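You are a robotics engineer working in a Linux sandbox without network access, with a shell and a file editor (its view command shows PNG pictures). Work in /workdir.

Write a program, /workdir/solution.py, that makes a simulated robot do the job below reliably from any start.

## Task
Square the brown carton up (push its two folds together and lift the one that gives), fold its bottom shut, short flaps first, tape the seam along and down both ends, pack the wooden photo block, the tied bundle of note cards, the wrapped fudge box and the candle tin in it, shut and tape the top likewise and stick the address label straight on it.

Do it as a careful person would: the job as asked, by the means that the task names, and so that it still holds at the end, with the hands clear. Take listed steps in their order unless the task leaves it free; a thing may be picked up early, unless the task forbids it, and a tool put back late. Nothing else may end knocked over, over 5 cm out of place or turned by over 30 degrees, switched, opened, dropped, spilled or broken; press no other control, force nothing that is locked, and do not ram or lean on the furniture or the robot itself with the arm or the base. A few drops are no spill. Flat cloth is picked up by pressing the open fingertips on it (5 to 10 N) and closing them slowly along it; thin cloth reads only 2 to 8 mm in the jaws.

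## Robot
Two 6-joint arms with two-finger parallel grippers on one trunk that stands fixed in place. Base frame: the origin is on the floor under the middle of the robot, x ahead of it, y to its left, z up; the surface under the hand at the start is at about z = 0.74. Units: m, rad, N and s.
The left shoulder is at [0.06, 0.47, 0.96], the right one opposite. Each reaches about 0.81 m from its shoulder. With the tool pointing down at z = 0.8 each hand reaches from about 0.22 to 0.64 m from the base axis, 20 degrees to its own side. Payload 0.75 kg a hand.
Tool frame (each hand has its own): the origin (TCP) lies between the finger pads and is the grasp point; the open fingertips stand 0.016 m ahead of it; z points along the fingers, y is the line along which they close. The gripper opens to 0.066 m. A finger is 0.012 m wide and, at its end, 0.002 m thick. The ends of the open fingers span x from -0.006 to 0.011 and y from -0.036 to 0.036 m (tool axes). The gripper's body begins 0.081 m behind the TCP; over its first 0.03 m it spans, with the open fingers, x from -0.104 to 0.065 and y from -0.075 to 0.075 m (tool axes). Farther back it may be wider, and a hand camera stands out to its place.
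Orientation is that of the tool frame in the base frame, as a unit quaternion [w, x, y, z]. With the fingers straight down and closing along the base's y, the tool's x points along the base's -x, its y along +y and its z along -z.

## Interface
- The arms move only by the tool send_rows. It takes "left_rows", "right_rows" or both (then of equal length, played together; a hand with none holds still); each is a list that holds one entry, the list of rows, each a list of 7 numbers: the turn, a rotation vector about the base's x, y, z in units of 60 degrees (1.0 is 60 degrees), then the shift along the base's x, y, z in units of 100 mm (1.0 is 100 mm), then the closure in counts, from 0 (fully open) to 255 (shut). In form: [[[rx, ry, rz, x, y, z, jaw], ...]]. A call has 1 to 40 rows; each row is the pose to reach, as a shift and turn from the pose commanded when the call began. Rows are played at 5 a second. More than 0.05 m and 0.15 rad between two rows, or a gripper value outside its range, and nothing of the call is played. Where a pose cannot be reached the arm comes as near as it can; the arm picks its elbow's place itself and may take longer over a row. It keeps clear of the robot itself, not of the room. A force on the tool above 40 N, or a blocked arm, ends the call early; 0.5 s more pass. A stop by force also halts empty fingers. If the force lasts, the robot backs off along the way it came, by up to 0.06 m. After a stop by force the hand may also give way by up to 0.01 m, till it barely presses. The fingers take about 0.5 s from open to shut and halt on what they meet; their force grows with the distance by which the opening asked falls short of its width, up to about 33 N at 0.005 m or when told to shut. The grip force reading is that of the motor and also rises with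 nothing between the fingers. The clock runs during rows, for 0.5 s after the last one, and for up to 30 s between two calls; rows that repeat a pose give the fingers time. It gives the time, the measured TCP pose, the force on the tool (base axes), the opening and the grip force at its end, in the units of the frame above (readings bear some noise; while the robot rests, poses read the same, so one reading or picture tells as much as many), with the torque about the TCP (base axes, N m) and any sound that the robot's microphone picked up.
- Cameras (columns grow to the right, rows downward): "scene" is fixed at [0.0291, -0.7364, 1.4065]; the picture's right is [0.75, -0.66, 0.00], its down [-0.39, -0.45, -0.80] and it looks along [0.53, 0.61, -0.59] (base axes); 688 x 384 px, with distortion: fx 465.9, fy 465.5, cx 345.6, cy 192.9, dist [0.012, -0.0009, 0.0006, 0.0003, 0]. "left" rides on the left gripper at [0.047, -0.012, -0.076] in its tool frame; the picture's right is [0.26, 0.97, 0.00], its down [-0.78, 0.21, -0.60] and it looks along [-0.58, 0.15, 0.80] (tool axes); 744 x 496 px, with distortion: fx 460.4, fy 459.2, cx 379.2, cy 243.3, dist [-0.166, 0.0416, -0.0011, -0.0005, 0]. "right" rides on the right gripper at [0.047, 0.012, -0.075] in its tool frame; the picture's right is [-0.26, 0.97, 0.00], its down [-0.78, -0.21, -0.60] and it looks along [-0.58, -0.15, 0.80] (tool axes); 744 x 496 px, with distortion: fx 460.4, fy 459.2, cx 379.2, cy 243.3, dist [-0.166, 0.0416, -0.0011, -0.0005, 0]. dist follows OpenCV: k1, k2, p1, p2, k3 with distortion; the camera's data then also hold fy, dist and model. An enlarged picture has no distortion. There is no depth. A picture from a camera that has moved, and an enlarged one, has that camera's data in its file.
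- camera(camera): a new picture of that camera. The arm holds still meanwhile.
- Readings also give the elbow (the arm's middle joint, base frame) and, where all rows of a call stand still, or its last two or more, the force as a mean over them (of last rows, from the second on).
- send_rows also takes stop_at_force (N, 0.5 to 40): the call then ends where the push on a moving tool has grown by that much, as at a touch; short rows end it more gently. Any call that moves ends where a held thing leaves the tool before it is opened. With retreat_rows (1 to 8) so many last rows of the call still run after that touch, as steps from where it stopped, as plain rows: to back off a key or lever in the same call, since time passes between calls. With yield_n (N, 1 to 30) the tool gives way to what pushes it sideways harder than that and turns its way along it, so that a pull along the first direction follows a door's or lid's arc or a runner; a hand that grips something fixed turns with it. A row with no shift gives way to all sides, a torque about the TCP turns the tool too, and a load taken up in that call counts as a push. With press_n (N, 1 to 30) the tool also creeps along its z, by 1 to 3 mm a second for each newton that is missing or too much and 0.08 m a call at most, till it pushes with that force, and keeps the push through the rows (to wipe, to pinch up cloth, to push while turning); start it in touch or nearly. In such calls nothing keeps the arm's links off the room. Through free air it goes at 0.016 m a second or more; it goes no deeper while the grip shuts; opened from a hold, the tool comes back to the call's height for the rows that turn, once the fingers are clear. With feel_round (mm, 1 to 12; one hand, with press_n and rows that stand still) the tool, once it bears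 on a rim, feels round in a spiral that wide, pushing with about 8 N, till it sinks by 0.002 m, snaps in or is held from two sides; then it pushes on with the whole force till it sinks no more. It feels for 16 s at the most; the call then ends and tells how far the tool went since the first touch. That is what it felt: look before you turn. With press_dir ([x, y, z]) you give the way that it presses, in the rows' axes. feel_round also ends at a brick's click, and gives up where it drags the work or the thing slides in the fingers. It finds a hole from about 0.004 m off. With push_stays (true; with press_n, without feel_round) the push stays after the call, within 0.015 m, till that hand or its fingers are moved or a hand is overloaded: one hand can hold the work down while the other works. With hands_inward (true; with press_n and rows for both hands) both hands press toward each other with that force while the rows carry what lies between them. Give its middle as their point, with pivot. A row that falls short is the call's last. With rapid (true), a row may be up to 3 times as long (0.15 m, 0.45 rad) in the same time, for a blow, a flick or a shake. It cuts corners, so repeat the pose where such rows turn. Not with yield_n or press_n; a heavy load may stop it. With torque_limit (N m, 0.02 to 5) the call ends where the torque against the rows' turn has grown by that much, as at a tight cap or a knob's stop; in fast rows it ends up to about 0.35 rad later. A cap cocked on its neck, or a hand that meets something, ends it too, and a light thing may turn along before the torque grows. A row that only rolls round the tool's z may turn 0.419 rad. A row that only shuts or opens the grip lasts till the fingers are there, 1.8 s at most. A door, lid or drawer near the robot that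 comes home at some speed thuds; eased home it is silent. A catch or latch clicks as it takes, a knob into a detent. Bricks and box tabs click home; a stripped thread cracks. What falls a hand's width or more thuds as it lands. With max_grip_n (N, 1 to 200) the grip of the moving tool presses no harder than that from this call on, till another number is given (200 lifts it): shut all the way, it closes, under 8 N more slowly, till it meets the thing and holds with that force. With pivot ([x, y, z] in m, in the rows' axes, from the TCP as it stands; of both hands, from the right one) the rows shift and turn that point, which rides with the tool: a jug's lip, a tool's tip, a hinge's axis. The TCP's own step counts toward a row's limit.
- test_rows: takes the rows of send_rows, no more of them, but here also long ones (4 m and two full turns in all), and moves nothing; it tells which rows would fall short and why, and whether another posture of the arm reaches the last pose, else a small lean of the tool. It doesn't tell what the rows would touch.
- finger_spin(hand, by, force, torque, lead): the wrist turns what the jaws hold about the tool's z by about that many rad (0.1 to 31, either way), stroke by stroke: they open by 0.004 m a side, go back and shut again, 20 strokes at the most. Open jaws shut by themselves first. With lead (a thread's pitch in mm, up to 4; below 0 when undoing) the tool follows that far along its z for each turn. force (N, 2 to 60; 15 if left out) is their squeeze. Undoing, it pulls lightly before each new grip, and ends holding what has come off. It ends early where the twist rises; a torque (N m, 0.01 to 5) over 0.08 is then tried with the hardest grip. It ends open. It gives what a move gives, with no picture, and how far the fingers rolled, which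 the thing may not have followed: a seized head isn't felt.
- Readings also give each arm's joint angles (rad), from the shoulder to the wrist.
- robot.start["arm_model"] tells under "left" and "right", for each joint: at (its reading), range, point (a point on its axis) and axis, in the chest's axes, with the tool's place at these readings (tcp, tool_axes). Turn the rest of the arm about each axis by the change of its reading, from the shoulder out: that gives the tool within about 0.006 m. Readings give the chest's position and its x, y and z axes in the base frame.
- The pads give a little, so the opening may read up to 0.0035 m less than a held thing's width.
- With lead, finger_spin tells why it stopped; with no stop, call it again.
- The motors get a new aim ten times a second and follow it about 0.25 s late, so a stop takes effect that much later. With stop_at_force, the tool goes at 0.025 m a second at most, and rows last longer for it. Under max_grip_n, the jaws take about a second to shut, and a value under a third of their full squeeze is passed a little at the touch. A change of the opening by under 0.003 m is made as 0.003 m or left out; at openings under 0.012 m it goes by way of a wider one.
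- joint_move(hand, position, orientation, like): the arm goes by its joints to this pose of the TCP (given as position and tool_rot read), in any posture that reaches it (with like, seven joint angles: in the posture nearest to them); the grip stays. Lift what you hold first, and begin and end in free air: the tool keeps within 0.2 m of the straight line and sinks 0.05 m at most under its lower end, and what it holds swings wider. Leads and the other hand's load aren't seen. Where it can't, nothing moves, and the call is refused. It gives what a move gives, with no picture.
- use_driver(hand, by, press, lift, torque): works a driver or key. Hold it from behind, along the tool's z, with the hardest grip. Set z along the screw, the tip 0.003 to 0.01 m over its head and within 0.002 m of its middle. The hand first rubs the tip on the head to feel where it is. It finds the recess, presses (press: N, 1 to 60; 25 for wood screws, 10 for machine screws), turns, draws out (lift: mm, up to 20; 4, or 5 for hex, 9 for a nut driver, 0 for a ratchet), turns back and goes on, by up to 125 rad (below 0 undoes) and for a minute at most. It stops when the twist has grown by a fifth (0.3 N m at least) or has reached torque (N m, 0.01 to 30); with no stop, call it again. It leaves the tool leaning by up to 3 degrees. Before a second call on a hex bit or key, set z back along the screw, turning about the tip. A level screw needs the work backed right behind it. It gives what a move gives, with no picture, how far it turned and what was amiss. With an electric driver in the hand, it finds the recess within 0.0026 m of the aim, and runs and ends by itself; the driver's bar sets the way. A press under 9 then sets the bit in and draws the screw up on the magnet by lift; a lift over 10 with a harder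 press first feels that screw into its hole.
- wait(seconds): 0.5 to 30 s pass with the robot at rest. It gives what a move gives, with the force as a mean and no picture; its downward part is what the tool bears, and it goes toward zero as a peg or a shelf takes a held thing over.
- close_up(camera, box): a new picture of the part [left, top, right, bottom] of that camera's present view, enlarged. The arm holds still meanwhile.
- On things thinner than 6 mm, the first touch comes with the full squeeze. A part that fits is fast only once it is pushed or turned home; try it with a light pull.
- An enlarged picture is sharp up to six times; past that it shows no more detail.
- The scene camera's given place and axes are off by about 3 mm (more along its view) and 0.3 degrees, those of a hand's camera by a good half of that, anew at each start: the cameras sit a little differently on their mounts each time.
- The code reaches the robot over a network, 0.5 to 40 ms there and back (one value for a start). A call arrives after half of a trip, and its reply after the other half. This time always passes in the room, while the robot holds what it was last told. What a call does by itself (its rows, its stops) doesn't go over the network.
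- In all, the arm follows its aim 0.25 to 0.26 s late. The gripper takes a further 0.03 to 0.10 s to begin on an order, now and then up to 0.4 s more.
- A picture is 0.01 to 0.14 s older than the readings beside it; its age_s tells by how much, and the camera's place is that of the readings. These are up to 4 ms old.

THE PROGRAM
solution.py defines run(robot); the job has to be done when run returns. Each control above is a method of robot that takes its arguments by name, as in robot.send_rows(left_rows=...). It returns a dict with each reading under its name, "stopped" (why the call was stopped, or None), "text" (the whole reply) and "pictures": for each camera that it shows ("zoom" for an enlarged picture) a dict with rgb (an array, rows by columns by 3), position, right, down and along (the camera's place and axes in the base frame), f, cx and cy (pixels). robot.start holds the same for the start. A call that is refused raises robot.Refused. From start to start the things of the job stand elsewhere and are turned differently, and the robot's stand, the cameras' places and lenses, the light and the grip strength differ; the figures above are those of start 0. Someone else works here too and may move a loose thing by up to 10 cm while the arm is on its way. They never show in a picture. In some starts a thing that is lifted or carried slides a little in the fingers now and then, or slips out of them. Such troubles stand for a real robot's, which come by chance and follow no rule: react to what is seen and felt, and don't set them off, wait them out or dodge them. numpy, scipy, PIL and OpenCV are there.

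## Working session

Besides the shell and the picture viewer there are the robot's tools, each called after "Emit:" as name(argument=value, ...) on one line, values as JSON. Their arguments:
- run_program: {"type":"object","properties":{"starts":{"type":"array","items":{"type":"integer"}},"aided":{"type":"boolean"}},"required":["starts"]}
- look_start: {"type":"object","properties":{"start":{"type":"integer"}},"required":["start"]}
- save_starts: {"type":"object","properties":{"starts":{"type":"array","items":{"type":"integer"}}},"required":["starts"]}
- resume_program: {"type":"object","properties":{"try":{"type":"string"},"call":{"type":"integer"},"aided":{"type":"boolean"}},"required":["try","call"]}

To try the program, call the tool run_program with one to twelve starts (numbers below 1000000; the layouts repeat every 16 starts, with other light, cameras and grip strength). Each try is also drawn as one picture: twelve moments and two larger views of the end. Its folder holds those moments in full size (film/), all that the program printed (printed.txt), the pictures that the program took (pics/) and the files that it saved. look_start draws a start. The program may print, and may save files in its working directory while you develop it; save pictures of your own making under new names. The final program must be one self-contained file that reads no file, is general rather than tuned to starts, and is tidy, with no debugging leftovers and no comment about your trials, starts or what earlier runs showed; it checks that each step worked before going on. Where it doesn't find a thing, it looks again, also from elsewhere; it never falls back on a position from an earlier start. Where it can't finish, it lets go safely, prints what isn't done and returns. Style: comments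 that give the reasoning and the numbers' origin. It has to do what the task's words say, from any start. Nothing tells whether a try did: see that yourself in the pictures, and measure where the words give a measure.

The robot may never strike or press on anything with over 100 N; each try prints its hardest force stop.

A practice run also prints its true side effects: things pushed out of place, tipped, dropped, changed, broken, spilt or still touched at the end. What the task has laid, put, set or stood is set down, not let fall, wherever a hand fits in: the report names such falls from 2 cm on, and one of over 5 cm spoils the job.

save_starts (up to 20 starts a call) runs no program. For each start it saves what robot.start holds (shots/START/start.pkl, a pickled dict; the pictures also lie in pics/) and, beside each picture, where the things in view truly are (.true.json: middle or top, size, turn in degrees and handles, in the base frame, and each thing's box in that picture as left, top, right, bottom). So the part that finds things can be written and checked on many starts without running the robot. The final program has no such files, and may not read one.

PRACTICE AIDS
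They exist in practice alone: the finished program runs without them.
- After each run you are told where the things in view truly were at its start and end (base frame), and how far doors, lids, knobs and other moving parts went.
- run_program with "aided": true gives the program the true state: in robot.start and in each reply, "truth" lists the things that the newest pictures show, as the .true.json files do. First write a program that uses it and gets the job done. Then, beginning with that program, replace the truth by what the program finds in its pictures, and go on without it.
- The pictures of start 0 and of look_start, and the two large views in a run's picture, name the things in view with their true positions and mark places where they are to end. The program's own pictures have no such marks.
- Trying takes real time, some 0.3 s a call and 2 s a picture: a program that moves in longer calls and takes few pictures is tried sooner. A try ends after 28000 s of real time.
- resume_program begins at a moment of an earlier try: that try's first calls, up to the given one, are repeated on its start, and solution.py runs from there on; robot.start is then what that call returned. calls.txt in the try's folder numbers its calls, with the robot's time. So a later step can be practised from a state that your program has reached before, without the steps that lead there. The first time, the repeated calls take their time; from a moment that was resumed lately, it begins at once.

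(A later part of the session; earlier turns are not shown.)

```bash
cd /workdir; for f in e24.py e26.py e27.py e29.py e30.py e31.py e32.py; do echo "#### $f"; cat $f; done
```

```text
#### e24.py
RESUME=('050_start11','gun')
def main(d,L,R):
    d.cstate(); B=box_frame(d); P=lambda *p:apply(B,p); ex,ey=B[:3,0],B[:3,1]; s=-ex; print(B[:3,3])
    H=inv(pose((0.007-0.008,0.0025,0.005)))@d.mem['H']; d.mem.update(H=H,B=B); R.push_at=inv(H)[:3,3]
    def st(tag):
        G=R.pose@inv(H); print(f'[{d.n}]',tag,'roller',np.round(apply(inv(B),G[:3,3])*1e3,1),'F',np.round(R.force@B[:3,:3],1),'LF',np.round(L.force@B[:3,:3],1)); d.cstate()
    def go(x,z,al,f=(0,0),**kw):
        R.push=-ex*f[0]-Z*f[1]; d.go(R,gun_at(P(x,0,z),s,al*DEG)@H,step=0.008,**kw); st((x,z,al))
    R.load=0.75
    go(0.14,0.119,25)
    go(0.114,0.119,25,(3,0))
    go(0.114,0.175,25,(3,0))
    go(0.113,0.19,25,(0,0)); go(0.095,0.19,20,(0,0)); go(0.095,0.179,20,(0,3))
    go(0.06,0.179,10,(0,3))
    go(0.02,0.179,0,(0,3)); szoom(d,P(0.06,0,0.16))
    L.push=np.zeros(3); d.shift(L,Z*0.03); d.shift(L,-ex*0.07+ey*0.03+Z*0.02); Rl=lean(B,-15,40,(-1,-0.3,0)); Rl=Rl if Rl[2,0]>0 else Rl@rot_z(math.pi)
    d.swing(L,at_tip(P(-0.13,0.057,0.22),Rl)); d.go(L,at_tip(P(-0.04,0.057,0.2),Rl),jaw=SHUT); print(L.q)
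    L.push=-Z*12; d.go(L,at_tip(P(-0.04,0.057,0.171),Rl),step=0.008); rel(d,B,L); d.mark('half')
    go(-0.03,0.179,-15,(0,3)); go(-0.07,0.179,-30,(0,3)); go(-0.10,0.179,-42,(0,3)); d.look(L)
    go(-0.122,0.181,-45,(0,0)); go(-0.122,0.163,-45); go(-0.114,0.163,-45,(-3,0));
    go(-0.114,0.14,-45,(-3,0)); go(-0.114,0.118,-45,(-3,0)); d.look(L); d.mark('down')
    for al in (-40,-35,-30,-25,-20): go(-0.114,0.118,al,(-3,0))
    go(-0.14,0.118,-20); d.mark('off')
#### e26.py
RESUME=('052_start11','half')
def main(d,L,R):
    B=d.mem['B']; P=lambda *p:apply(B,p); ex,ey=B[:3,0],B[:3,1]; s=-ex; H=inv(pose((0.000,-0.0035,0)))@d.mem['H']; d.mem['H']=H; R.push_at=inv(H)[:3,3]; y=0.0
    def go(x,z,al,f=(0,0),say=True,**kw):
        R.push=-ex*f[0]-Z*f[1]; d.go(R,gun_at(P(x,y,z),s,al*DEG)@H,step=0.008,**kw)
        G=R.pose@inv(H)
        if say: print(f'[{d.n}]',(x,z,al),np.round(apply(inv(B),G[:3,3])*1e3,1),'al',round(math.degrees(math.asin(G[:3,0]@s)),1))
        return 'snap' in d.last['text']
    for k,depth in enumerate((0.068,0.062,0.056)):
        z=0.169-depth; al=-58
        if k: go(-0.15,0.21,-20,say=0); go(-0.03,0.2,-20,say=0); go(-0.03,0.179,-20,(0,3))
        go(-0.10,0.179,al,(0,3))
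        go(-0.122,0.181,al,(0,0),0); go(-0.122,0.155,al); go(-0.114,0.155,al,(-2.5,0));
        go(-0.114,0.13,al,(-2.5,1.5)); go(-0.114,z,al,(-2.5,1.5))
        for a in (-46,-42,-38,-34,-30):
            if go(-0.114,z,a,(-2.5,0)): break
        go(-0.14,z,-38,say=0)
    go(-0.16,0.21,-10,say=0)
    L.push=np.zeros(3); d.shift(L,Z*0.03+ey*0.03); d.shift(L,Z*0.03+ey*0.02-ex*0.08,jaw=OPEN)
    go(-0.05,0.25,0,say=0); d.swing(L,eye_pose(L,P(-0.27,0.08,0.2),P(-0.1,0,0.13),30*DEG)); d.look(L); d.cstate(); d.mark('taped')
#### e27.py
RESUME=('056_start11','taped')
def main(d,L,R):
    B=d.mem['B']; P=lambda *p:apply(B,p); ex,ey=B[:3,0],B[:3,1]; H=d.mem['H']; R.push=np.zeros(3)
    d.shift(L,Z*0.1); d.swing(L,PARK['left'])
    G=pose((0.47,-0.47,0),np.eye(3))
    t=[t for e in pickle.load(open('/workdir/runs/050_start11/log.pkl','rb')) for t in e[4] or [] if t['name']=='red tape gun'][0]; print(t)
    G=pose(t['centre'],rot_z(t['yaw']*DEG))@pose((0.1455,-0.0475,0))
    PP,A=gun_path(R,G,H,vec(0.42,-0.48,0),gun_at(P(0.2,0,0.125),-ex,0),7.5*DEG)
    d.go(R,gun_at(P(0.2,0,0.25),-ex,0)@H); d.go(R,A[-1]); d.play({R:A[::-1]}); d.show(R); d.look(R); gstate(d,H)
    R.load=0.4; d.play({R:PP[:7:-1]}); d.show(R); d.look(R); gstate(d,H)
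    R.load=0; d.play({R:PP[7::-1]}); d.show(R); d.grip(R,OPEN); d.shift(R,Z*0.06); d.look(R); gstate(d); d.shift(R,Z*0.14)
    R.push_at=vec(0,0,TIP); d.swing(R,PARK['right']); d.cstate(); d.mark('gundown')
    B=box_frame(d); print(B[:3,3])
    def hand(s,x,y,z,psi,phi,lam,off=0):
        M=pose((x,y,z),rot_z((psi+180)*DEG)@rot(X,phi*DEG))
        lam=lam*0.6 if s<0 and lam>0 else lam
        Rm=aim(-vec(s*math.cos(lam*DEG),0,math.sin(lam*DEG)),Y)
        if Rm[2,0]*s<0: Rm=Rm@rot_z(math.pi)
        return M@at_tip(vec(s*(0.1035+off),0,0),Rm),M[:3,0]
    k0=vec(B[0,3],B[1,3],0.84,math.degrees(math.atan2(B[1,0],B[0,0]))+180,0,30)
    up=lambda s:shifted(hand(s,*k0,0.04)[0],Z*0.15)
    d.swing(R,up(1)); d.swing(L,up(-1),True); print(L.q,R.q)
    d.both(hand(-1,*k0,0.04)[0],hand(1,*k0,0.04)[0],jaws={L:OPEN,R:OPEN}); d.both(hand(-1,*k0,0.004)[0],hand(1,*k0,0.004)[0],step=0.01); rel(d,B,L,R); d.cstate()
    f=10
    def to(k1,n):
        nonlocal k0
        ks=[k0+(k1-k0)*(i+1)/n for i in range(n)]; k0=k1; e=hand(1,*ks[n//2])[1]; L.push,R.push=e*f,-e*f
        d.play({L:[hand(-1,*k)[0] for k in ks],R:[hand(1,*k)[0] for k in ks]}); d.cstate(k1); rel(d,pose(k1[:3],rot_z((k1[3]+180)*DEG)),L,R)
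    to(k0,3); to(k0+vec(0,0,0.03,0,0,0),5); to(vec(0.39,-0.03,0.88,110,0,22),8); to(vec(0.4,-0.05,0.885,90,0,15),8)
    to(vec(0.4,-0.05,0.885,90,90,0),14); to(vec(0.4,-0.05,0.885,90,180,-18),14); to(vec(0.375,-0.05,0.83,90,180,-38),8); to(vec(0.375,-0.05,0.808,90,180,-38),6)
    L.push=R.push=np.zeros(3); d.both(hand(-1,*k0,0.0)[0],hand(1,*k0,0.0)[0]); d.both(hand(-1,*k0,0.04)[0],hand(1,*k0,0.04)[0],step=0.01); d.both(shifted(L.goal,Z*0.15),shifted(R.goal,Z*0.15))
    d.swing(L,PARK['left']); d.swing(R,PARK['right']); d.cstate('up'); print(d.truth['brown carton'],d.truth.get('brown carton inside')); d.mark('upright')
#### e29.py
RESUME=('057_start11','gundown')
def main(d,L,R):
    B=box_frame(d); print(B[:3,3])
    def hand(s,x,y,z,psi,phi,lam,off=0):
        M=pose((x,y,z),rot_z((psi+180)*DEG)@rot(X,phi*DEG))
        Rm=aim(-vec(s*math.cos(lam*DEG),0,math.sin(lam*DEG)),Y)
        if Rm[2,0]*cam[s]<0: Rm=Rm@rot_z(math.pi)
        return M@at_tip(vec(s*(0.1035+off),0,0),Rm),M[:3,0]
    def to(k1,n,f,off=0,say=True):
        nonlocal k0
        ks=[k0+(k1-k0)*(i+1)/n for i in range(n)]; k0=k1; e=hand(1,*ks[n//2])[1]; L.push,R.push=e*f,-e*f
        d.play({L:[hand(-1,*k,off)[0] for k in ks],R:[hand(1,*k,off)[0] for k in ks]})
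        if say: d.cstate(k1); rel(d,pose(k1[:3],rot_z((k1[3]+180)*DEG)),L,R)
    def come(h=0.1):
        d.play({a:d.by_joints(a,shifted(hand(s,*k0,0.03)[0],Z*h)) for s,a in((-1,L),(1,R))},{L:OPEN,R:OPEN})
        d.both(hand(-1,*k0,0.03)[0],hand(1,*k0,0.03)[0]); d.both(hand(-1,*k0,0.004)[0],hand(1,*k0,0.004)[0],step=0.01)
    def leave(h=0.1):
        to(k0,1,0,0.002,0); d.both(hand(-1,*k0,0.035)[0],hand(1,*k0,0.035)[0],step=0.012); d.both(shifted(L.goal,Z*h),shifted(R.goal,Z*h))
    cam={-1:-1,1:1}
    k0=vec(B[0,3],B[1,3],0.885,math.degrees(math.atan2(B[1,0],B[0,0]))+180,0,60)
    come(0.07); to(k0,2,3); to(vec(0.41,-0.1,0.885,90,0,60),14,3); leave(0.05); d.cstate('slid')
    cam={-1:1,1:1}
    k0=vec(0.41,-0.1,0.845,90,0,8); come(0.08); d.mark('near')
    to(k0,2,8); to(k0+vec(0,0,0.04,0,0,-3),6,8); to(vec(0.41,-0.1,0.885,90,90,0),14,8); to(vec(0.41,-0.1,0.885,90,180,-5),14,8); to(vec(0.41,-0.1,0.82,90,180,-8),6,8); to(vec(0.41,-0.1,0.805,90,180,-8),4,8)
    leave(0.18); d.play({L:d.by_joints(L,PARK['left']),R:d.by_joints(R,PARK['right'])}); d.cstate('up'); d.mark('upright')
    B=ubox(d); P=lambda *p:apply(B,p)
    T=best(R,at_tip(P(0,-0.0718,0.14),lean(B,15,0,(0,1,0))))
    d.play({R:d.by_joints(R,shifted(T,Z*0.07))},{R:100}); d.go(R,T); d.grip(R,SHUT); d.show(R)
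    B2=pose((0.375,-0.01,TABLE),rot_z(-50*DEG)); M=inv(B)@T
    d.play({R:[blend(B,B2,s)@M for s in np.linspace(0,1,16)[1:]]}); d.settle(R); d.grip(R,100); d.shift(R,Z*0.07); d.cstate('moved'); d.mark('moved')
    B=ubox(d); print(B[:3,3]); B=B if abs(B[0,3]-0.375)<0.02 and B[2,3]>0 and abs(B[1,3]+0.01)<0.02 else B2; ex,ey=B[:3,0],B[:3,1]
    def out(s,th):
        r=0.052; t=th*DEG; p=vec(0,0.069+r*math.sin(t)-0.006*math.cos(t),0.097+r*math.cos(t)+0.006*math.sin(t))*vec(1,-s,1)
        return at_tip(P(*p),lean(B,s*np.interp(th,(0,90),(24,10)),-s*np.interp(th,(0,90),(0,10)),(0,-s,0)))
    d.play({L:d.by_joints(L,shifted(out(-1,-10),Z*0.05)),R:d.by_joints(R,shifted(out(1,-10),Z*0.05))},{L:SHUT,R:SHUT})
    d.both(out(-1,-10),out(1,-10)); d.cstate('pre')
    def arc(a,b,f):
        ts=np.linspace(a,b,int(abs(b-a)/8)+2)[1:]
        for s,arm in ((-1,L),(1,R)): arm.push=f*(-s*ey*math.cos(b*DEG)-Z*math.sin(b*DEG))
        d.play({L:[out(-1,t) for t in ts],R:[out(1,t) for t in ts]}); d.cstate(b); rel(d,B,L,R)
    for a,b,f in ((-10,25,2),(25,60,4),(60,100,5)): arc(a,b,f)
    d.call('wait',seconds=6); arc(100,30,0); d.both(shifted(L.goal,Z*0.08-ex*0.03),shifted(R.goal,Z*0.08+ex*0.03)); d.play({L:d.by_joints(L,PARK['left']),R:d.by_joints(R,PARK['right'])},{L:OPEN,R:OPEN}); d.cstate('free'); d.mark('splayed')
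#### e30.py
RESUME=('059_start11','splayed')
def main(d,L,R):
    B=pose((0.371,-0.011,TABLE),rot_z(-55*DEG)); P=lambda *p:apply(B,p); ex,ey=B[:3,0],B[:3,1]
    def st(n):
        v=d.look(L); t=d.now.get(n); c=d.now.get('brown carton inside'); print(f'[{d.n}]',n[-6:],t and (np.round(apply(inv(B),t['centre'])*1e3,1),t['yaw'],t['tilt']),'box',c and (c['top'],c['yaw']),'F',L.force,'w',L.width)
    for n,(x,y),cam,push in (('wooden photo block',(-0.018,0),1,-1),('tied bundle of note cards',(0.012,0),1,1),('wrapped fudge box',(0,0.032),-1,0),('candle tin',(0,-0.036),1,0)):
        t=d.truth[n]; h=t['size'][2]; c=np.array(t['centre']); depth=0.012 if h<0.03 else 0.014
        opts=[]
        for lam in (0,5,-5,10,-10):
            Rp=aim(-Z,ex); Rp=Rp if Rp[:3,0]@ey*cam>0 else Rp@rot_z(math.pi); Rp=Rp@rot_y(lam*DEG)
            place=at_tip(P(x,y,0.0075+h-depth),Rp); I=pose(P(x,y,0.0075+h/2),B[:3,:3])
            for k in ((0,180) if 'tin' not in n else range(0,360,30)):
                pick=pose(c,rot_z((t['yaw']+k)*DEG))@inv(I)@place
                opts.append((min(L.chain.margin(L.chain.ik(T)) for T in (pick,shifted(pick,Z*0.08),place,shifted(place,Z*0.1)))-abs(lam)*0.02,lam,pick,place))
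        m,lam,pick,place=max(opts,key=lambda o:o[0]); print(n,m,lam)
        d.play({L:d.by_joints(L,shifted(pick,Z*0.08))},{L:OPEN}); d.go(L,shifted(pick,Z*0.03)); d.settle(L); d.go(L,pick,step=0.012); d.show(L)
        d.grip(L,SHUT,max_grip_n=12); d.show(L); L.load=0.08
        d.shift(L,Z*0.08); st(n)
        high=turned(shifted(place,Z*0.17),np.cross(Z,unit(P(0,0,0)*vec(1,1,0)-L.chain.shoulder*vec(1,1,0))),-15*DEG,tip_of(place)+Z*0.17)
        d.shift(L,Z*0.1); d.swing(L,high); d.go(L,shifted(place,Z*0.1)); d.settle(L); d.go(L,shifted(place,Z*0.01),step=0.015); d.settle(L); d.go(L,place,step=0.005); rel(d,B,L); st(n)
        L.load=0; d.grip(L,int(255*(1-(t['size'][0]+0.008)/0.066))); d.shift(L,Z*0.03,step=0.01); st(n)
        if push:
            Rp=place[:3,:3]; x0=x-push*(t['size'][0]/2+0.008)
            d.go(L,at_tip(P(x0,0,0.045),Rp),jaw=SHUT); d.settle(L); d.go(L,at_tip(P(x0,0,0.017),Rp),step=0.01); rel(d,B,L)
            d.go(L,at_tip(P(push*0.008,0,0.017),Rp),step=0.005)
            for j in (170,85,0): d.grip(L,j)
            rel(d,B,L); d.grip(L,40); d.go(L,at_tip(P(0,0,0.05),Rp)); st(n)
        d.go(L,shifted(place,Z*0.1),high); 
    d.swing(L,eye_pose(L,P(-0.08,0,0.35),P(0,0,0),0)); d.look(L); d.swing(L,PARK['left']); d.cstate(); d.mark('packed')
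#### e31.py
RESUME=('057_start11','gundown')
def main(d,L,R):
    B=box_frame(d); t=d.truth['address label']; F=pose(t['centre'],rot_z((t['yaw']+90)*DEG)); fx=F[:3,0]
    def pinch(F,x,lam,z=0): return F@at_tip(vec(x,0,z),aim(vec(math.cos(lam*DEG),0,-math.sin(lam*DEG)),Z))
    def st(tag,p=None):
        szoom(d,L.tip if p is None else p,50); t=d.now.get('address label'); print(f'[{d.n}]',tag,t and {k:v for k,v in t.items() if k not in('name','box')},'tip',np.round(L.tip,4),'F',L.force,'w',L.width)
    d.swing(L,eye_pose(L,apply(F,(-0.2,0.04,0.2)),F[:3,3],0)); d.look(L)
    d.swing(L,shifted(pinch(F,-0.1,15),Z*0.1),True); d.go(L,pinch(F,-0.09,15,0.004),jaw=170); d.settle(L); d.look(L); print(L.q)
    d.go(L,pinch(F,-0.04,15,-0.001),step=0.01); d.settle(L); d.look(L); st('at'); d.grip(L,SHUT); st('shut'); d.look(L)
    d.shift(L,Z*0.01-fx*0.01,step=0.005); st('1'); d.shift(L,Z*0.01-fx*0.04,step=0.008); st('2'); d.shift(L,Z*0.03-fx*0.05,step=0.008); st('3'); d.look(L); d.shift(L,Z*0.12); st('up'); d.mark('label')
    T=B@pose((0,0,0.169))
    d.swing(L,pinch(T,-0.04,15,0.06),True); st('over'); d.look(L)
    d.swing(R,eye_pose(R,apply(T,(0.05,-0.25,0.08)),apply(T,(0,0,0.03)),0)); d.look(R); d.mark('over')
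#### e32.py
RESUME=('061_start11','over')
def main(d,L,R):
    B=box_frame(d); T=B@pose((0,0,0.169)); ex=B[:3,0]
    def pinch(F,x,lam,z=0): return F@at_tip(vec(x,0,z),aim(vec(math.cos(lam*DEG),0,-math.sin(lam*DEG)),Z))
    def st(tag,src=None):
        d.look(src) if src else szoom(d,T[:3,3],60); t=d.now.get('address label'); c=d.now.get('brown carton'); print(f'[{d.n}]',tag,t and (np.round(apply(inv(T),t['centre'])*1e3,1),t['yaw'],t['tilt'],np.round((np.array(t['foot_top_z'])-0.909)*1e3)),c and (c['centre'],c['yaw'])); rel(d,T,L,R)
    d.go(L,pinch(T,-0.026,15,0.062)); d.settle(L); st('a',R)
    d.go(L,pinch(T,-0.028,15,0.042),step=0.005); st('b',R)
    d.go(L,pinch(T,-0.036,17,0.024),step=0.005); st('c',R)
    d.go(L,pinch(T,-0.040,20,0.011),step=0.004); st('d',R)
    def pr(x,z,y=0): return T@at_tip(vec(x,y,z),aim(vec(-0.2,0,-1),-Y))
    d.shift(R,Z*0.15); d.play({R:d.by_joints(R,pr(0.04,0.06))},{R:90}); R.push=-Z*6; d.go(R,pr(0.04,0.002),step=0.008); st('pressed'); d.go(R,pr(0.005,0.002),step=0.008); st('rubbed'); d.mark('pressed')
    d.grip(L,225); st('open'); d.shift(L,-ex*0.012,step=0.004); st('out1'); d.shift(L,-ex*0.03,step=0.008); st('out2'); d.shift(L,-ex*0.05+Z*0.08); st('out3')
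    d.swing(L,PARK['left'])
    d.go(R,pr(-0.047,0.002),step=0.008); st('near'); R.push=np.zeros(3); d.shift(R,Z*0.05); st('off')
    d.grip(R,OPEN); d.swing(R,eye_pose(R,apply(T,(0.05,-0.22,0.03)),apply(T,(0,0,0.0)),0)); st('side',R); d.shift(R,Z*0.1); d.swing(R,PARK['right']); st('end')
```

```bash
cd /workdir; for f in dry.py lib.py s1.py s2.py s4.py s5.py s6.py layouts.py last.sh; do echo "#### $f"; cat $f; done; ls runs | tail -30; ls shots | head -40
```

```text
#### dry.py
# offline kinematic dry run of the current solution.py experiment
import runpy,os,sys,pickle,numpy as np,builtins
os.makedirs('/tmp/dry',exist_ok=True); os.chdir('/tmp/dry')
g={'__name__':'<run_path>'}; exec(compile(open('/workdir/solution.py').read(),'solution.py','exec'),g)
Dev=g['Dev']; worst={}
def play(s,paths,jaws=None,**kw):
    n=max(len(p) for p in paths.values())
    for a,p in paths.items():
        m=9
        for T in p:
            q0=a.q_goal; a.command(T); q=a.q_goal; mm=a.chain.margin(q-a.offset)
            if np.abs(q-q0).max()>0.45: builtins.print('  JUMP',a.side,np.round(q0,2),np.round(q,2))
            if mm<m: m,qm=mm,q
        if m<0.12: builtins.print(f'  line {where()} {a.side} margin {m:.2f} q={np.round(qm,2)}')
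        a.q_read=a.q_goal-a.offset
        if jaws and a in jaws: a.jaw=jaws[a]; a.width=0.066*(1-jaws[a]/255)
    s.n+=1; return True
def where():
    f=sys._getframe(); 
    while f.f_back and f.f_code.co_name!='main': f=f.f_back
    return open('/workdir/solution.py').read().split('\n')[f.f_lineno-1].strip()[:70]
Dev.play=play
def swing(s,a,T,flip=False):
    if flip==a.flip: return play(s,{a:s.by_joints(a,T)})
    a.flip=flip; a.command(T); a.q_read=a.q_goal-a.offset; return True
Dev.swing=swing
class Any(dict):
    def __missing__(s,k): return Any()
Dev.call=lambda s,*a,**k:Any(); Dev.look=Dev.zoom=Dev.cstate=Dev.show=Dev.mark=Dev.settle=lambda s,*a,**k:None
for k in('szoom','gstate','touch','walls','rel'): g[k]=lambda *a,**k:None
g['print']=lambda *a:None
run,mark=g['RESUME']
d=Dev.__new__(Dev); d.__dict__.update(g['_U'](open(f'/workdir/runs/{run}/marks/{mark}.pkl','rb')).load()); d.log=[]; d.last={'text':''}
g['upgrade'](d)
for e in pickle.load(open(f'/workdir/runs/{run}/log.pkl','rb')):
    for t in e[4] or []: d.truth.setdefault(t['name'],t)
g['main'](d,d.left,d.right); builtins.print('dry ok')
#### lib.py
import json,pickle,glob,os,sys,time
from PIL import Image
for _f in sorted(glob.glob('/workdir/src/[a-w]_*.py')): exec(compile(open(_f).read(),_f,'exec'))
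np.set_printoptions(suppress=True,precision=4,linewidth=200)
def load(path):
    j=json.load(open(path.replace('.png','.json'))); j['rgb']=np.array(Image.open(path).convert('RGB')); return View(j)
def save(a,f='/workdir/v/m.png'): Image.fromarray(a).save(f)
class FakeRobot:
    def __init__(s,start): s.start=start
def fake_rig(n=0): return Rig(FakeRobot(pickle.load(open(f'/workdir/shots/{n}/start.pkl','rb'))))
def tile(ims,cols,w=None,f='/workdir/v/m.png'):
    if w: ims=[cv2.resize(i,(w,int(i.shape[0]*w/i.shape[1])),interpolation=cv2.INTER_AREA) for i in ims]
    H=max(i.shape[0] for i in ims);W=max(i.shape[1] for i in ims); M=np.zeros((H*((len(ims)+cols-1)//cols),W*cols,3),np.uint8)
    for k,i in enumerate(ims): M[(k//cols)*H:(k//cols)*H+i.shape[0],(k%cols)*W:(k%cols)*W+i.shape[1]]=i if i.ndim==3 else i[...,None]
    save(M,f)
def views(run,rig=None):
    out=[]
    for f in sorted(glob.glob(f'/workdir/runs/{run}/views/*.pkl')):
        v=View.__new__(View); v.__dict__.update(pickle.load(open(f,'rb'))); v.rgb=cv2.imdecode(v.rgb,1); v.n=int(os.path.basename(f)[:4]); v.side=v.arm
        if v.arm:
            a=type('A',(),{})(); a.mount=v.mount; a.side=v.arm; v.arm=a
        out.append(v)
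    return out
def last(): return sorted(os.listdir('/workdir/runs'))[-1]
def ortho(v,F,u0,u1,v0,v1,res=0.0005,grid=0.01):
    us=np.arange(u0,u1,res); vs=np.arange(v1,v0,-res)
    P=apply(F,np.stack(np.broadcast_arrays(us[None,:],vs[:,None],0.0),-1)); uv=v.project(P).astype(np.float32)
    im=cv2.remap(v.rgb,uv[...,0],uv[...,1],cv2.INTER_CUBIC)
    if grid:
        for a in np.arange(math.ceil(u0/grid),u1/grid):
            for b in np.arange(math.ceil(v0/grid),v1/grid):
                big=a%5==0 and b%5==0; c=(int(round((a*grid-u0)/res)),int(round((v1-b*grid)/res))); cv2.circle(im,c,2 if big else 1,(0,255,0) if big else (0,255,255),-1)
                if big: cv2.putText(im,f'{a*grid*1000:.0f},{b*grid*1000:.0f}',(c[0]+2,c[1]-3),0,0.33,(0,255,0))
    return im
def overlay(v,parts,col=(0,255,0),im=None):
    im=v.rgb.copy() if im is None else im; eye=v.T[:3,3]
    for k,p in enumerate(parts):
        e=apply(p.T,p.edges(eye,0.006))
        if not len(e): continue
        keep=np.ones(len(e),bool)
        for j,q in enumerate(parts):
            if j!=k: keep&=~q.grown(-0.0005).hides(eye,e.mean(1))
        for a,b in v.project(e[keep]):
            if max(abs(a).max(),abs(b).max())<5000: cv2.line(im,tuple((a*16).astype(int)),tuple(((a+b)*8).astype(int)),col,1,cv2.LINE_AA,4)
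    return im
#### s1.py
from lib import *
RUNS=[f'046_start{n}' for n in range(16,24)]+[f'063_start{n}' for n in range(24,32)]
def mosaic(V,z=TABLE,res=0.002):
    xs=np.arange(0.85,0.15,-res); ys=np.arange(0.5,-0.85,-res)
    P=np.stack(np.broadcast_arrays(xs[:,None],ys[None,:],z),-1)
    out=np.zeros(P.shape,np.uint8); best=np.full(P.shape[:2],9.)
    for v in V:
        uv=v.project(P).astype(np.float32); ok=cv2.remap((~finger_mask(v,10)).astype(np.uint8),uv[...,0],uv[...,1],cv2.INTER_NEAREST)>0
        d=np.linalg.norm(P[...,:2]-v.T[:2,3],axis=-1); m=ok&(d<best); best[m]=d[m]
        out[m]=cv2.remap(v.rgb,uv[...,0],uv[...,1],cv2.INTER_LINEAR)[m]
    return out
if __name__=='__main__':
    ims=[]
    for r in RUNS[8:]:
        V=views(r); print([ (v.n,v.side) for v in V][-8:]); ims.append(mosaic(V[-7:-1]))
    tile(ims,3,640)
#### s2.py
from s1 import *
def alltruth(V):
    T={}
    for v in V: T.update(v.truth)
    return T
def frame(t): return pose(t['centre'],rot_z(t['yaw']*DEG))
def samp(v,P):
    uv=v.project(P).astype(np.float32)[None]; ok=cv2.remap((~finger_mask(v,10)).astype(np.uint8) if v.arm else np.ones((v.h,v.w),np.uint8),uv[...,0],uv[...,1],cv2.INTER_NEAREST)[0]>0
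    return cv2.remap(cv2.GaussianBlur(v.rgb,(0,0),1),uv[...,0],uv[...,1],cv2.INTER_LINEAR)[0][ok].astype(float)
def chroma(c): l=np.log(c+4); return np.c_[l[:,0]-l[:,1],l[:,2]-l[:,1]]
if __name__=='__main__':
  rng=np.random.default_rng(0)
  for r in RUNS[::2]:
    V=views(r); T=alltruth(V); print(r)
    for v in V[-9:]:
        P=np.c_[rng.uniform(0.31,0.6,3000),rng.uniform(-0.58,0.14,3000),np.full(3000,TABLE)]; c=samp(v,P)
        if len(c)<100: continue
        ch=chroma(c); w=np.median(ch,0)
        # mode
        H,a,b=np.histogram2d(*ch.T,bins=60,range=[(-.6,.6)]*2); H=cv2.GaussianBlur(H,(0,0),1); i,j=np.unravel_index(H.argmax(),H.shape); w=vec(a[i],b[j])+.01
        out=f' {v.n} {str(v.side)[:1]} mode {np.round(w,2)} lum {np.percentile(c[:,1],[10,50,90]).round()}'
        for k in ('brown carton','wooden photo block','tied bundle of note cards','wrapped fudge box','candle tin'):
            if k not in T: continue
            t=T[k]; s=np.array(t['size'])/2; c=samp(v,apply(frame(t),np.c_[rng.uniform(-.65,.65,(200,2))*s[:2],np.full(200,s[2])]))
            if len(c)>150: out+=f' | {k.split()[-1]} {np.round(np.median(chroma(c),0),2)}'
        print(out)
#### s4.py
from s2 import *
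def pics(V):
    g={s:table_grey([v for v in V if v.side==s and 36<v.n<51]) for s in ('left','right')}
    return [Picture(v,g[v.side]) for v in V if 36<v.n<51 and v.side],g
if __name__=='__main__':
  ims=[]
  for r,k in (('063_start24',2),('063_start25',1),('063_start28',1),('046_start20',0),('063_start26',4)):
    P,g=pics(views(r)); p=P[k]; print(g)
    f=lambda *n:(np.dstack([p.paint(a) for a in n])*p.free[...,None]*255).astype(np.uint8)
    ims+=[p.view.rgb,f('pink','mint','purple'),f('red','photo','card'),f('orange','white','dark')]
  tile(ims,4,440)
#### s5.py
from s4 import *
NAMES={'photo block':'wooden photo block','note cards':'tied bundle of note cards','fudge box':'wrapped fudge box','candle tin':'candle tin','flat carton':'brown carton','tape gun':'red tape gun','address label':'address label'}
def trueplace(name,T):
    t=T.get(NAMES[name])
    if not t: return None
    y=t['yaw']*DEG; c=np.array(t['centre'])
    if name=='flat carton': c=c+0.07*heading(y)
    if name=='tape gun': c=apply(frame(t),(0.1455,-0.0475,0))
    if name=='address label': y+=math.pi/2
    return vec(c[0],c[1],y)
def err(th,p,T):
    t=trueplace(th.name,T)
    if t is None: return vec(99,99,99)
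    return vec(*(p[:2]-t[:2])*1e3,0 if 'tin' in th.name else wrap(p[2]-t[2],math.pi)/DEG)
def allpics(r):
    V=views(r); P,g=pics(V)
    class U(pickle.Unpickler):
        def persistent_load(s,n): return globals()[n]
    st=U(open(f'runs/{r}/marks/calib.pkl','rb')).load()
    for v in V:
        if v.side and v.n<36: a=st[v.side]; v.arm.mount=a.mount; v.T=a.chain.fk(v.q_read+a.offset)@a.mount
    return V,alltruth(V),P,[Picture(v,g[v.side]) for v in V if v.side and v.n<51]
if __name__=='__main__':
  for r in RUNS:
    t0=time.time(); V=views(r); T=alltruth(V); P,g=pics(V); out=r[-2:]
    for th in wares()+[flat_carton(),tape_gun(),address_label()]:
        lo,hi={'flat carton':((0.3,-0.45),(0.55,0.05)),'tape gun':((0.48,-0.8),(0.72,-0.3)),'address label':((0.48,-0.15),(0.72,0.35))}.get(th.name,((0.25,-0.2),(0.62,0.4)))
        f,s=th.find(P,lo,hi); e=err(th,f.p,T); out+=f'|{e[0]:5.1f}{e[1]:5.1f}{e[2]:5.1f} {s:.1f} {f.support:.1f}'
    print(out,round(time.time()-t0))
#### s6.py
from s5 import *
for r in RUNS:
    t0=time.time(); V,T,P,A=allpics(r); out=r[-2:]
    fr=straight_edge(P,0.18,0.36,(-0.55,0.12),0); le=straight_edge(A,0.05,0.55,(fr[0]+0.02,fr[0]+0.35),1); ba=straight_edge(A,fr[0]+0.3,fr[0]+0.5,(le[0]-0.68,le[0]-0.38),0)
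    for Q in (P,A):
        th=address_label(); f,s=th.find(Q,(0.48,-0.15),(0.72,le[0]-0.05)); e=err(th,f.p,T); out+=f'|{e[0]:5.1f}{e[1]:5.1f}{e[2]:5.1f} {s:.1f} {f.support:.1f}'
    W=wares()
    for th in W: th.place=trueplace(th.name,T)
    parts=[s for th in W for s in th.solids]
    c=np.mean([th.T[:3,3] for th in W],0)
    def model(p): return put(parts,pose(c+p[:3],rot_z(p[3]))@pose(-c))
    p0=Fit(P,model,np.zeros(4),(.01,.01,.001,.02),0.008).p
    for sel in ('left','right'):
        f=Fit([p for p in A if sel in(None,p.view.side)],model,p0,(.01,.01,.01,.02),0.004); out+=f' | {np.round(f.p[:3]*1e3,1)} {f.support:.1f}'
    print(out,np.round(fr,3),np.round(le,3),np.round(ba,3),round(time.time()-t0))
#### layouts.py
from lib import *
def truth(n):
    seen={}
    for f in glob.glob(f'/workdir/shots/{n}/pics/*.true.json'):
        j=json.load(open(f)); j=j if isinstance(j,list) else [v for v in j.values() if isinstance(v,list)][0]
        for t in j: seen[t['name']]=t
    return seen
if __name__=='__main__':
    ims=[]; names={}
    for n in range(16):
        T=truth(n); im=np.full((300,470,3),255,np.uint8); S=400
        px=lambda p:(int((0.45-p[1])*S),int((0.9-p[0])*S))
        for x in np.arange(0.2,0.9,0.1): cv2.line(im,px((x,0.45)),px((x,-0.75)),(225,225,225))
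        for y in np.arange(-0.7,0.45,0.1): cv2.line(im,px((0.15,y)),px((0.9,y)),(225,225,225) if abs(y)>.01 else (150,150,255))
        def rect(F,a,b,c,d,col): cv2.polylines(im,[np.array([px(apply(F,(x,y,0))) for x,y in((a,c),(b,c),(b,d),(a,d))])],True,col,1,cv2.LINE_AA)
        for k,t in T.items():
            names[k]=t
            if k.startswith('brown carton '): continue
            c=t.get('centre') or t.get('top'); F=pose(c,rot_z(t.get('yaw',0)*DEG))
            if k=='brown carton': rect(F,-.1,.24,-.118,.118,(150,90,0)); rect(F,-.1,.24,-.048,.048,(150,90,0))
            elif k=='red tape gun':
                rect(F,-.152,-.019,-.027,-.005,(255,0,0)); cv2.circle(im,px(apply(F,(.04,.012,0))),int(.0535*S),(255,0,0)); cv2.circle(im,px(apply(F,(.1455,-.0475,0))),5,(0,0,0))
            else:
                s=t['size']; rect(F,-s[0]/2,s[0]/2,-s[1]/2,s[1]/2,(0,120,0)); cv2.putText(im,k.split()[-1][:5],px(c),0,0.3,(0,0,0))
        cv2.putText(im,str(n),(5,20),0,0.6,(0,0,0),2); cv2.rectangle(im,(0,0),(469,299),(0,0,0)); ims.append(im)
    tile(ims,4)
    for k,t in names.items():
        if 'flap' not in k: print(json.dumps(t)[:260])
#### last.sh
#!/bin/bash
ls -d /workdir/runs/*_* | sort -V | tail -${1:-1}
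046_start18
046_start19
046_start20
046_start21
046_start22
046_start23
047_start11
048_start11
049_start11
050_start11
051_start11
052_start11
053_start11
054_start11
055_start11
056_start11
057_start11
058_start11
059_start11
060_start11
061_start11
062_start11
063_start24
063_start25
063_start26
063_start27
063_start28
063_start29
063_start30
063_start31
0
1
10
11
12
13
14
15
2
3
4
5
6
7
8
9
```

View /workdir/start0/pics/000_scene.png

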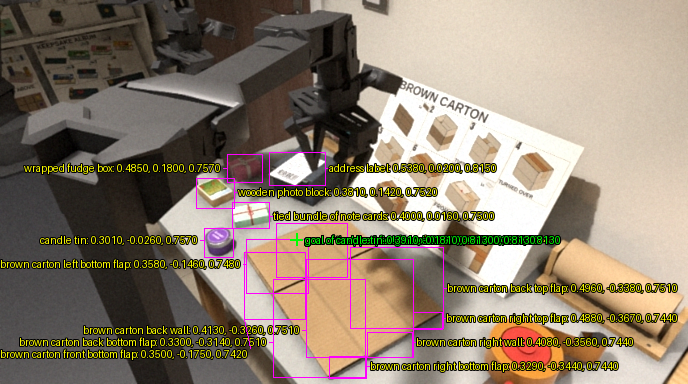

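```bash
cd /workdir; python3 layouts.py; python3 s1.py >/dev/null; cp v/m.png v/mos.png; python3 layouts.py >/dev/null
```

```text
{"name": "brown carton", "centre": [0.412, -0.117, 0.742], "size": [0.2, 0.096, 0.004], "yaw": -108.0, "tilt": 0, "foot_top_z": [0.74, 0.743], "box": [56, 39, 62, 48]}
{"name": "wooden photo block", "centre": [0.334, 0.068, 0.752], "size": [0.054, 0.076, 0.024], "yaw": -99.0, "tilt": 0, "foot_top_z": [0.74, 0.764], "box": [247, 28, 344, 144]}
{"name": "brown carton inside", "top": [0.372, -0.103, 0.813], "size": [0.188, 0.128], "yaw": -108.0}
{"name": "tied bundle of note cards", "centre": [0.471, 0.064, 0.75], "size": [0.052, 0.074, 0.02], "yaw": -57.0, "tilt": 0, "foot_top_z": [0.74, 0.76], "box": [217, 176, 298, 259]}
{"name": "wrapped fudge box", "centre": [0.403, 0.172, 0.757], "size": [0.05, 0.068, 0.034], "yaw": 76.0, "tilt": 0, "foot_top_z": [0.74, 0.774], "box": [344, 145, 431, 240]}
{"name": "candle tin", "centre": [0.489, 0.232, 0.757], "size": [0.052, 0.052, 0.035], "yaw": 77.0, "tilt": 0, "foot_top_z": [0.74, 0.775], "box": [389, 251, 440, 308]}
{"name": "address label", "centre": [0.593, 0.147, 0.815], "size": [0.076, 0.114, 0.0], "yaw": -115.0, "tilt": 0, "foot_top_z": [0.814, 0.816], "box": [244, 318, 370, 409]}
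{"name": "brown carton back wall", "centre": [0.368, -0.249, 0.751], "moves": "turns", "axis": [-0.95, 0.31, 0.0], "pivot": [0.337, -0.344, 0.749], "now": 178.0, "shut_open": [90.0, 0.0], "box": [-11, 1, 63, 126]}
{"name": "brown carton right wall", "centre": [0.358, -0.278, 0.744], "moves": "turns", "axis": [-0.95, 0.31, 0.0], "pivot": [0.38, -0.212, 0.743], "now": 2.0, "shut_open": [90.0, 0.0]}
{"name": "brown carton left wall", "centre": [0.421, -0.088, 0.748], "moves": "turns", "axis": [-0.95, 0.31, 0.0], "pivot": [0.399, -0.154, 0.749], "now": 2.0, "shut_open": [90.0, 0.0], "box": [32, 40, 159, 123]}
{"name": "label feeder", "centre": [0.593, 0.198, 0.777], "size": [0.12, 0.118, 0.075], "yaw": -53.0, "tilt": 0, "foot_top_z": [0.74, 0.815], "box": [155, 189, 352, 376]}
{"name": "carton leaflet", "centre": [0.725, -0.278, 0.873], "size": [0.42, 0.193, 0.265], "yaw": -91.0, "tilt": 0, "foot_top_z": [0.74, 1.005], "box": [-13, 286, 225, 518]}
```

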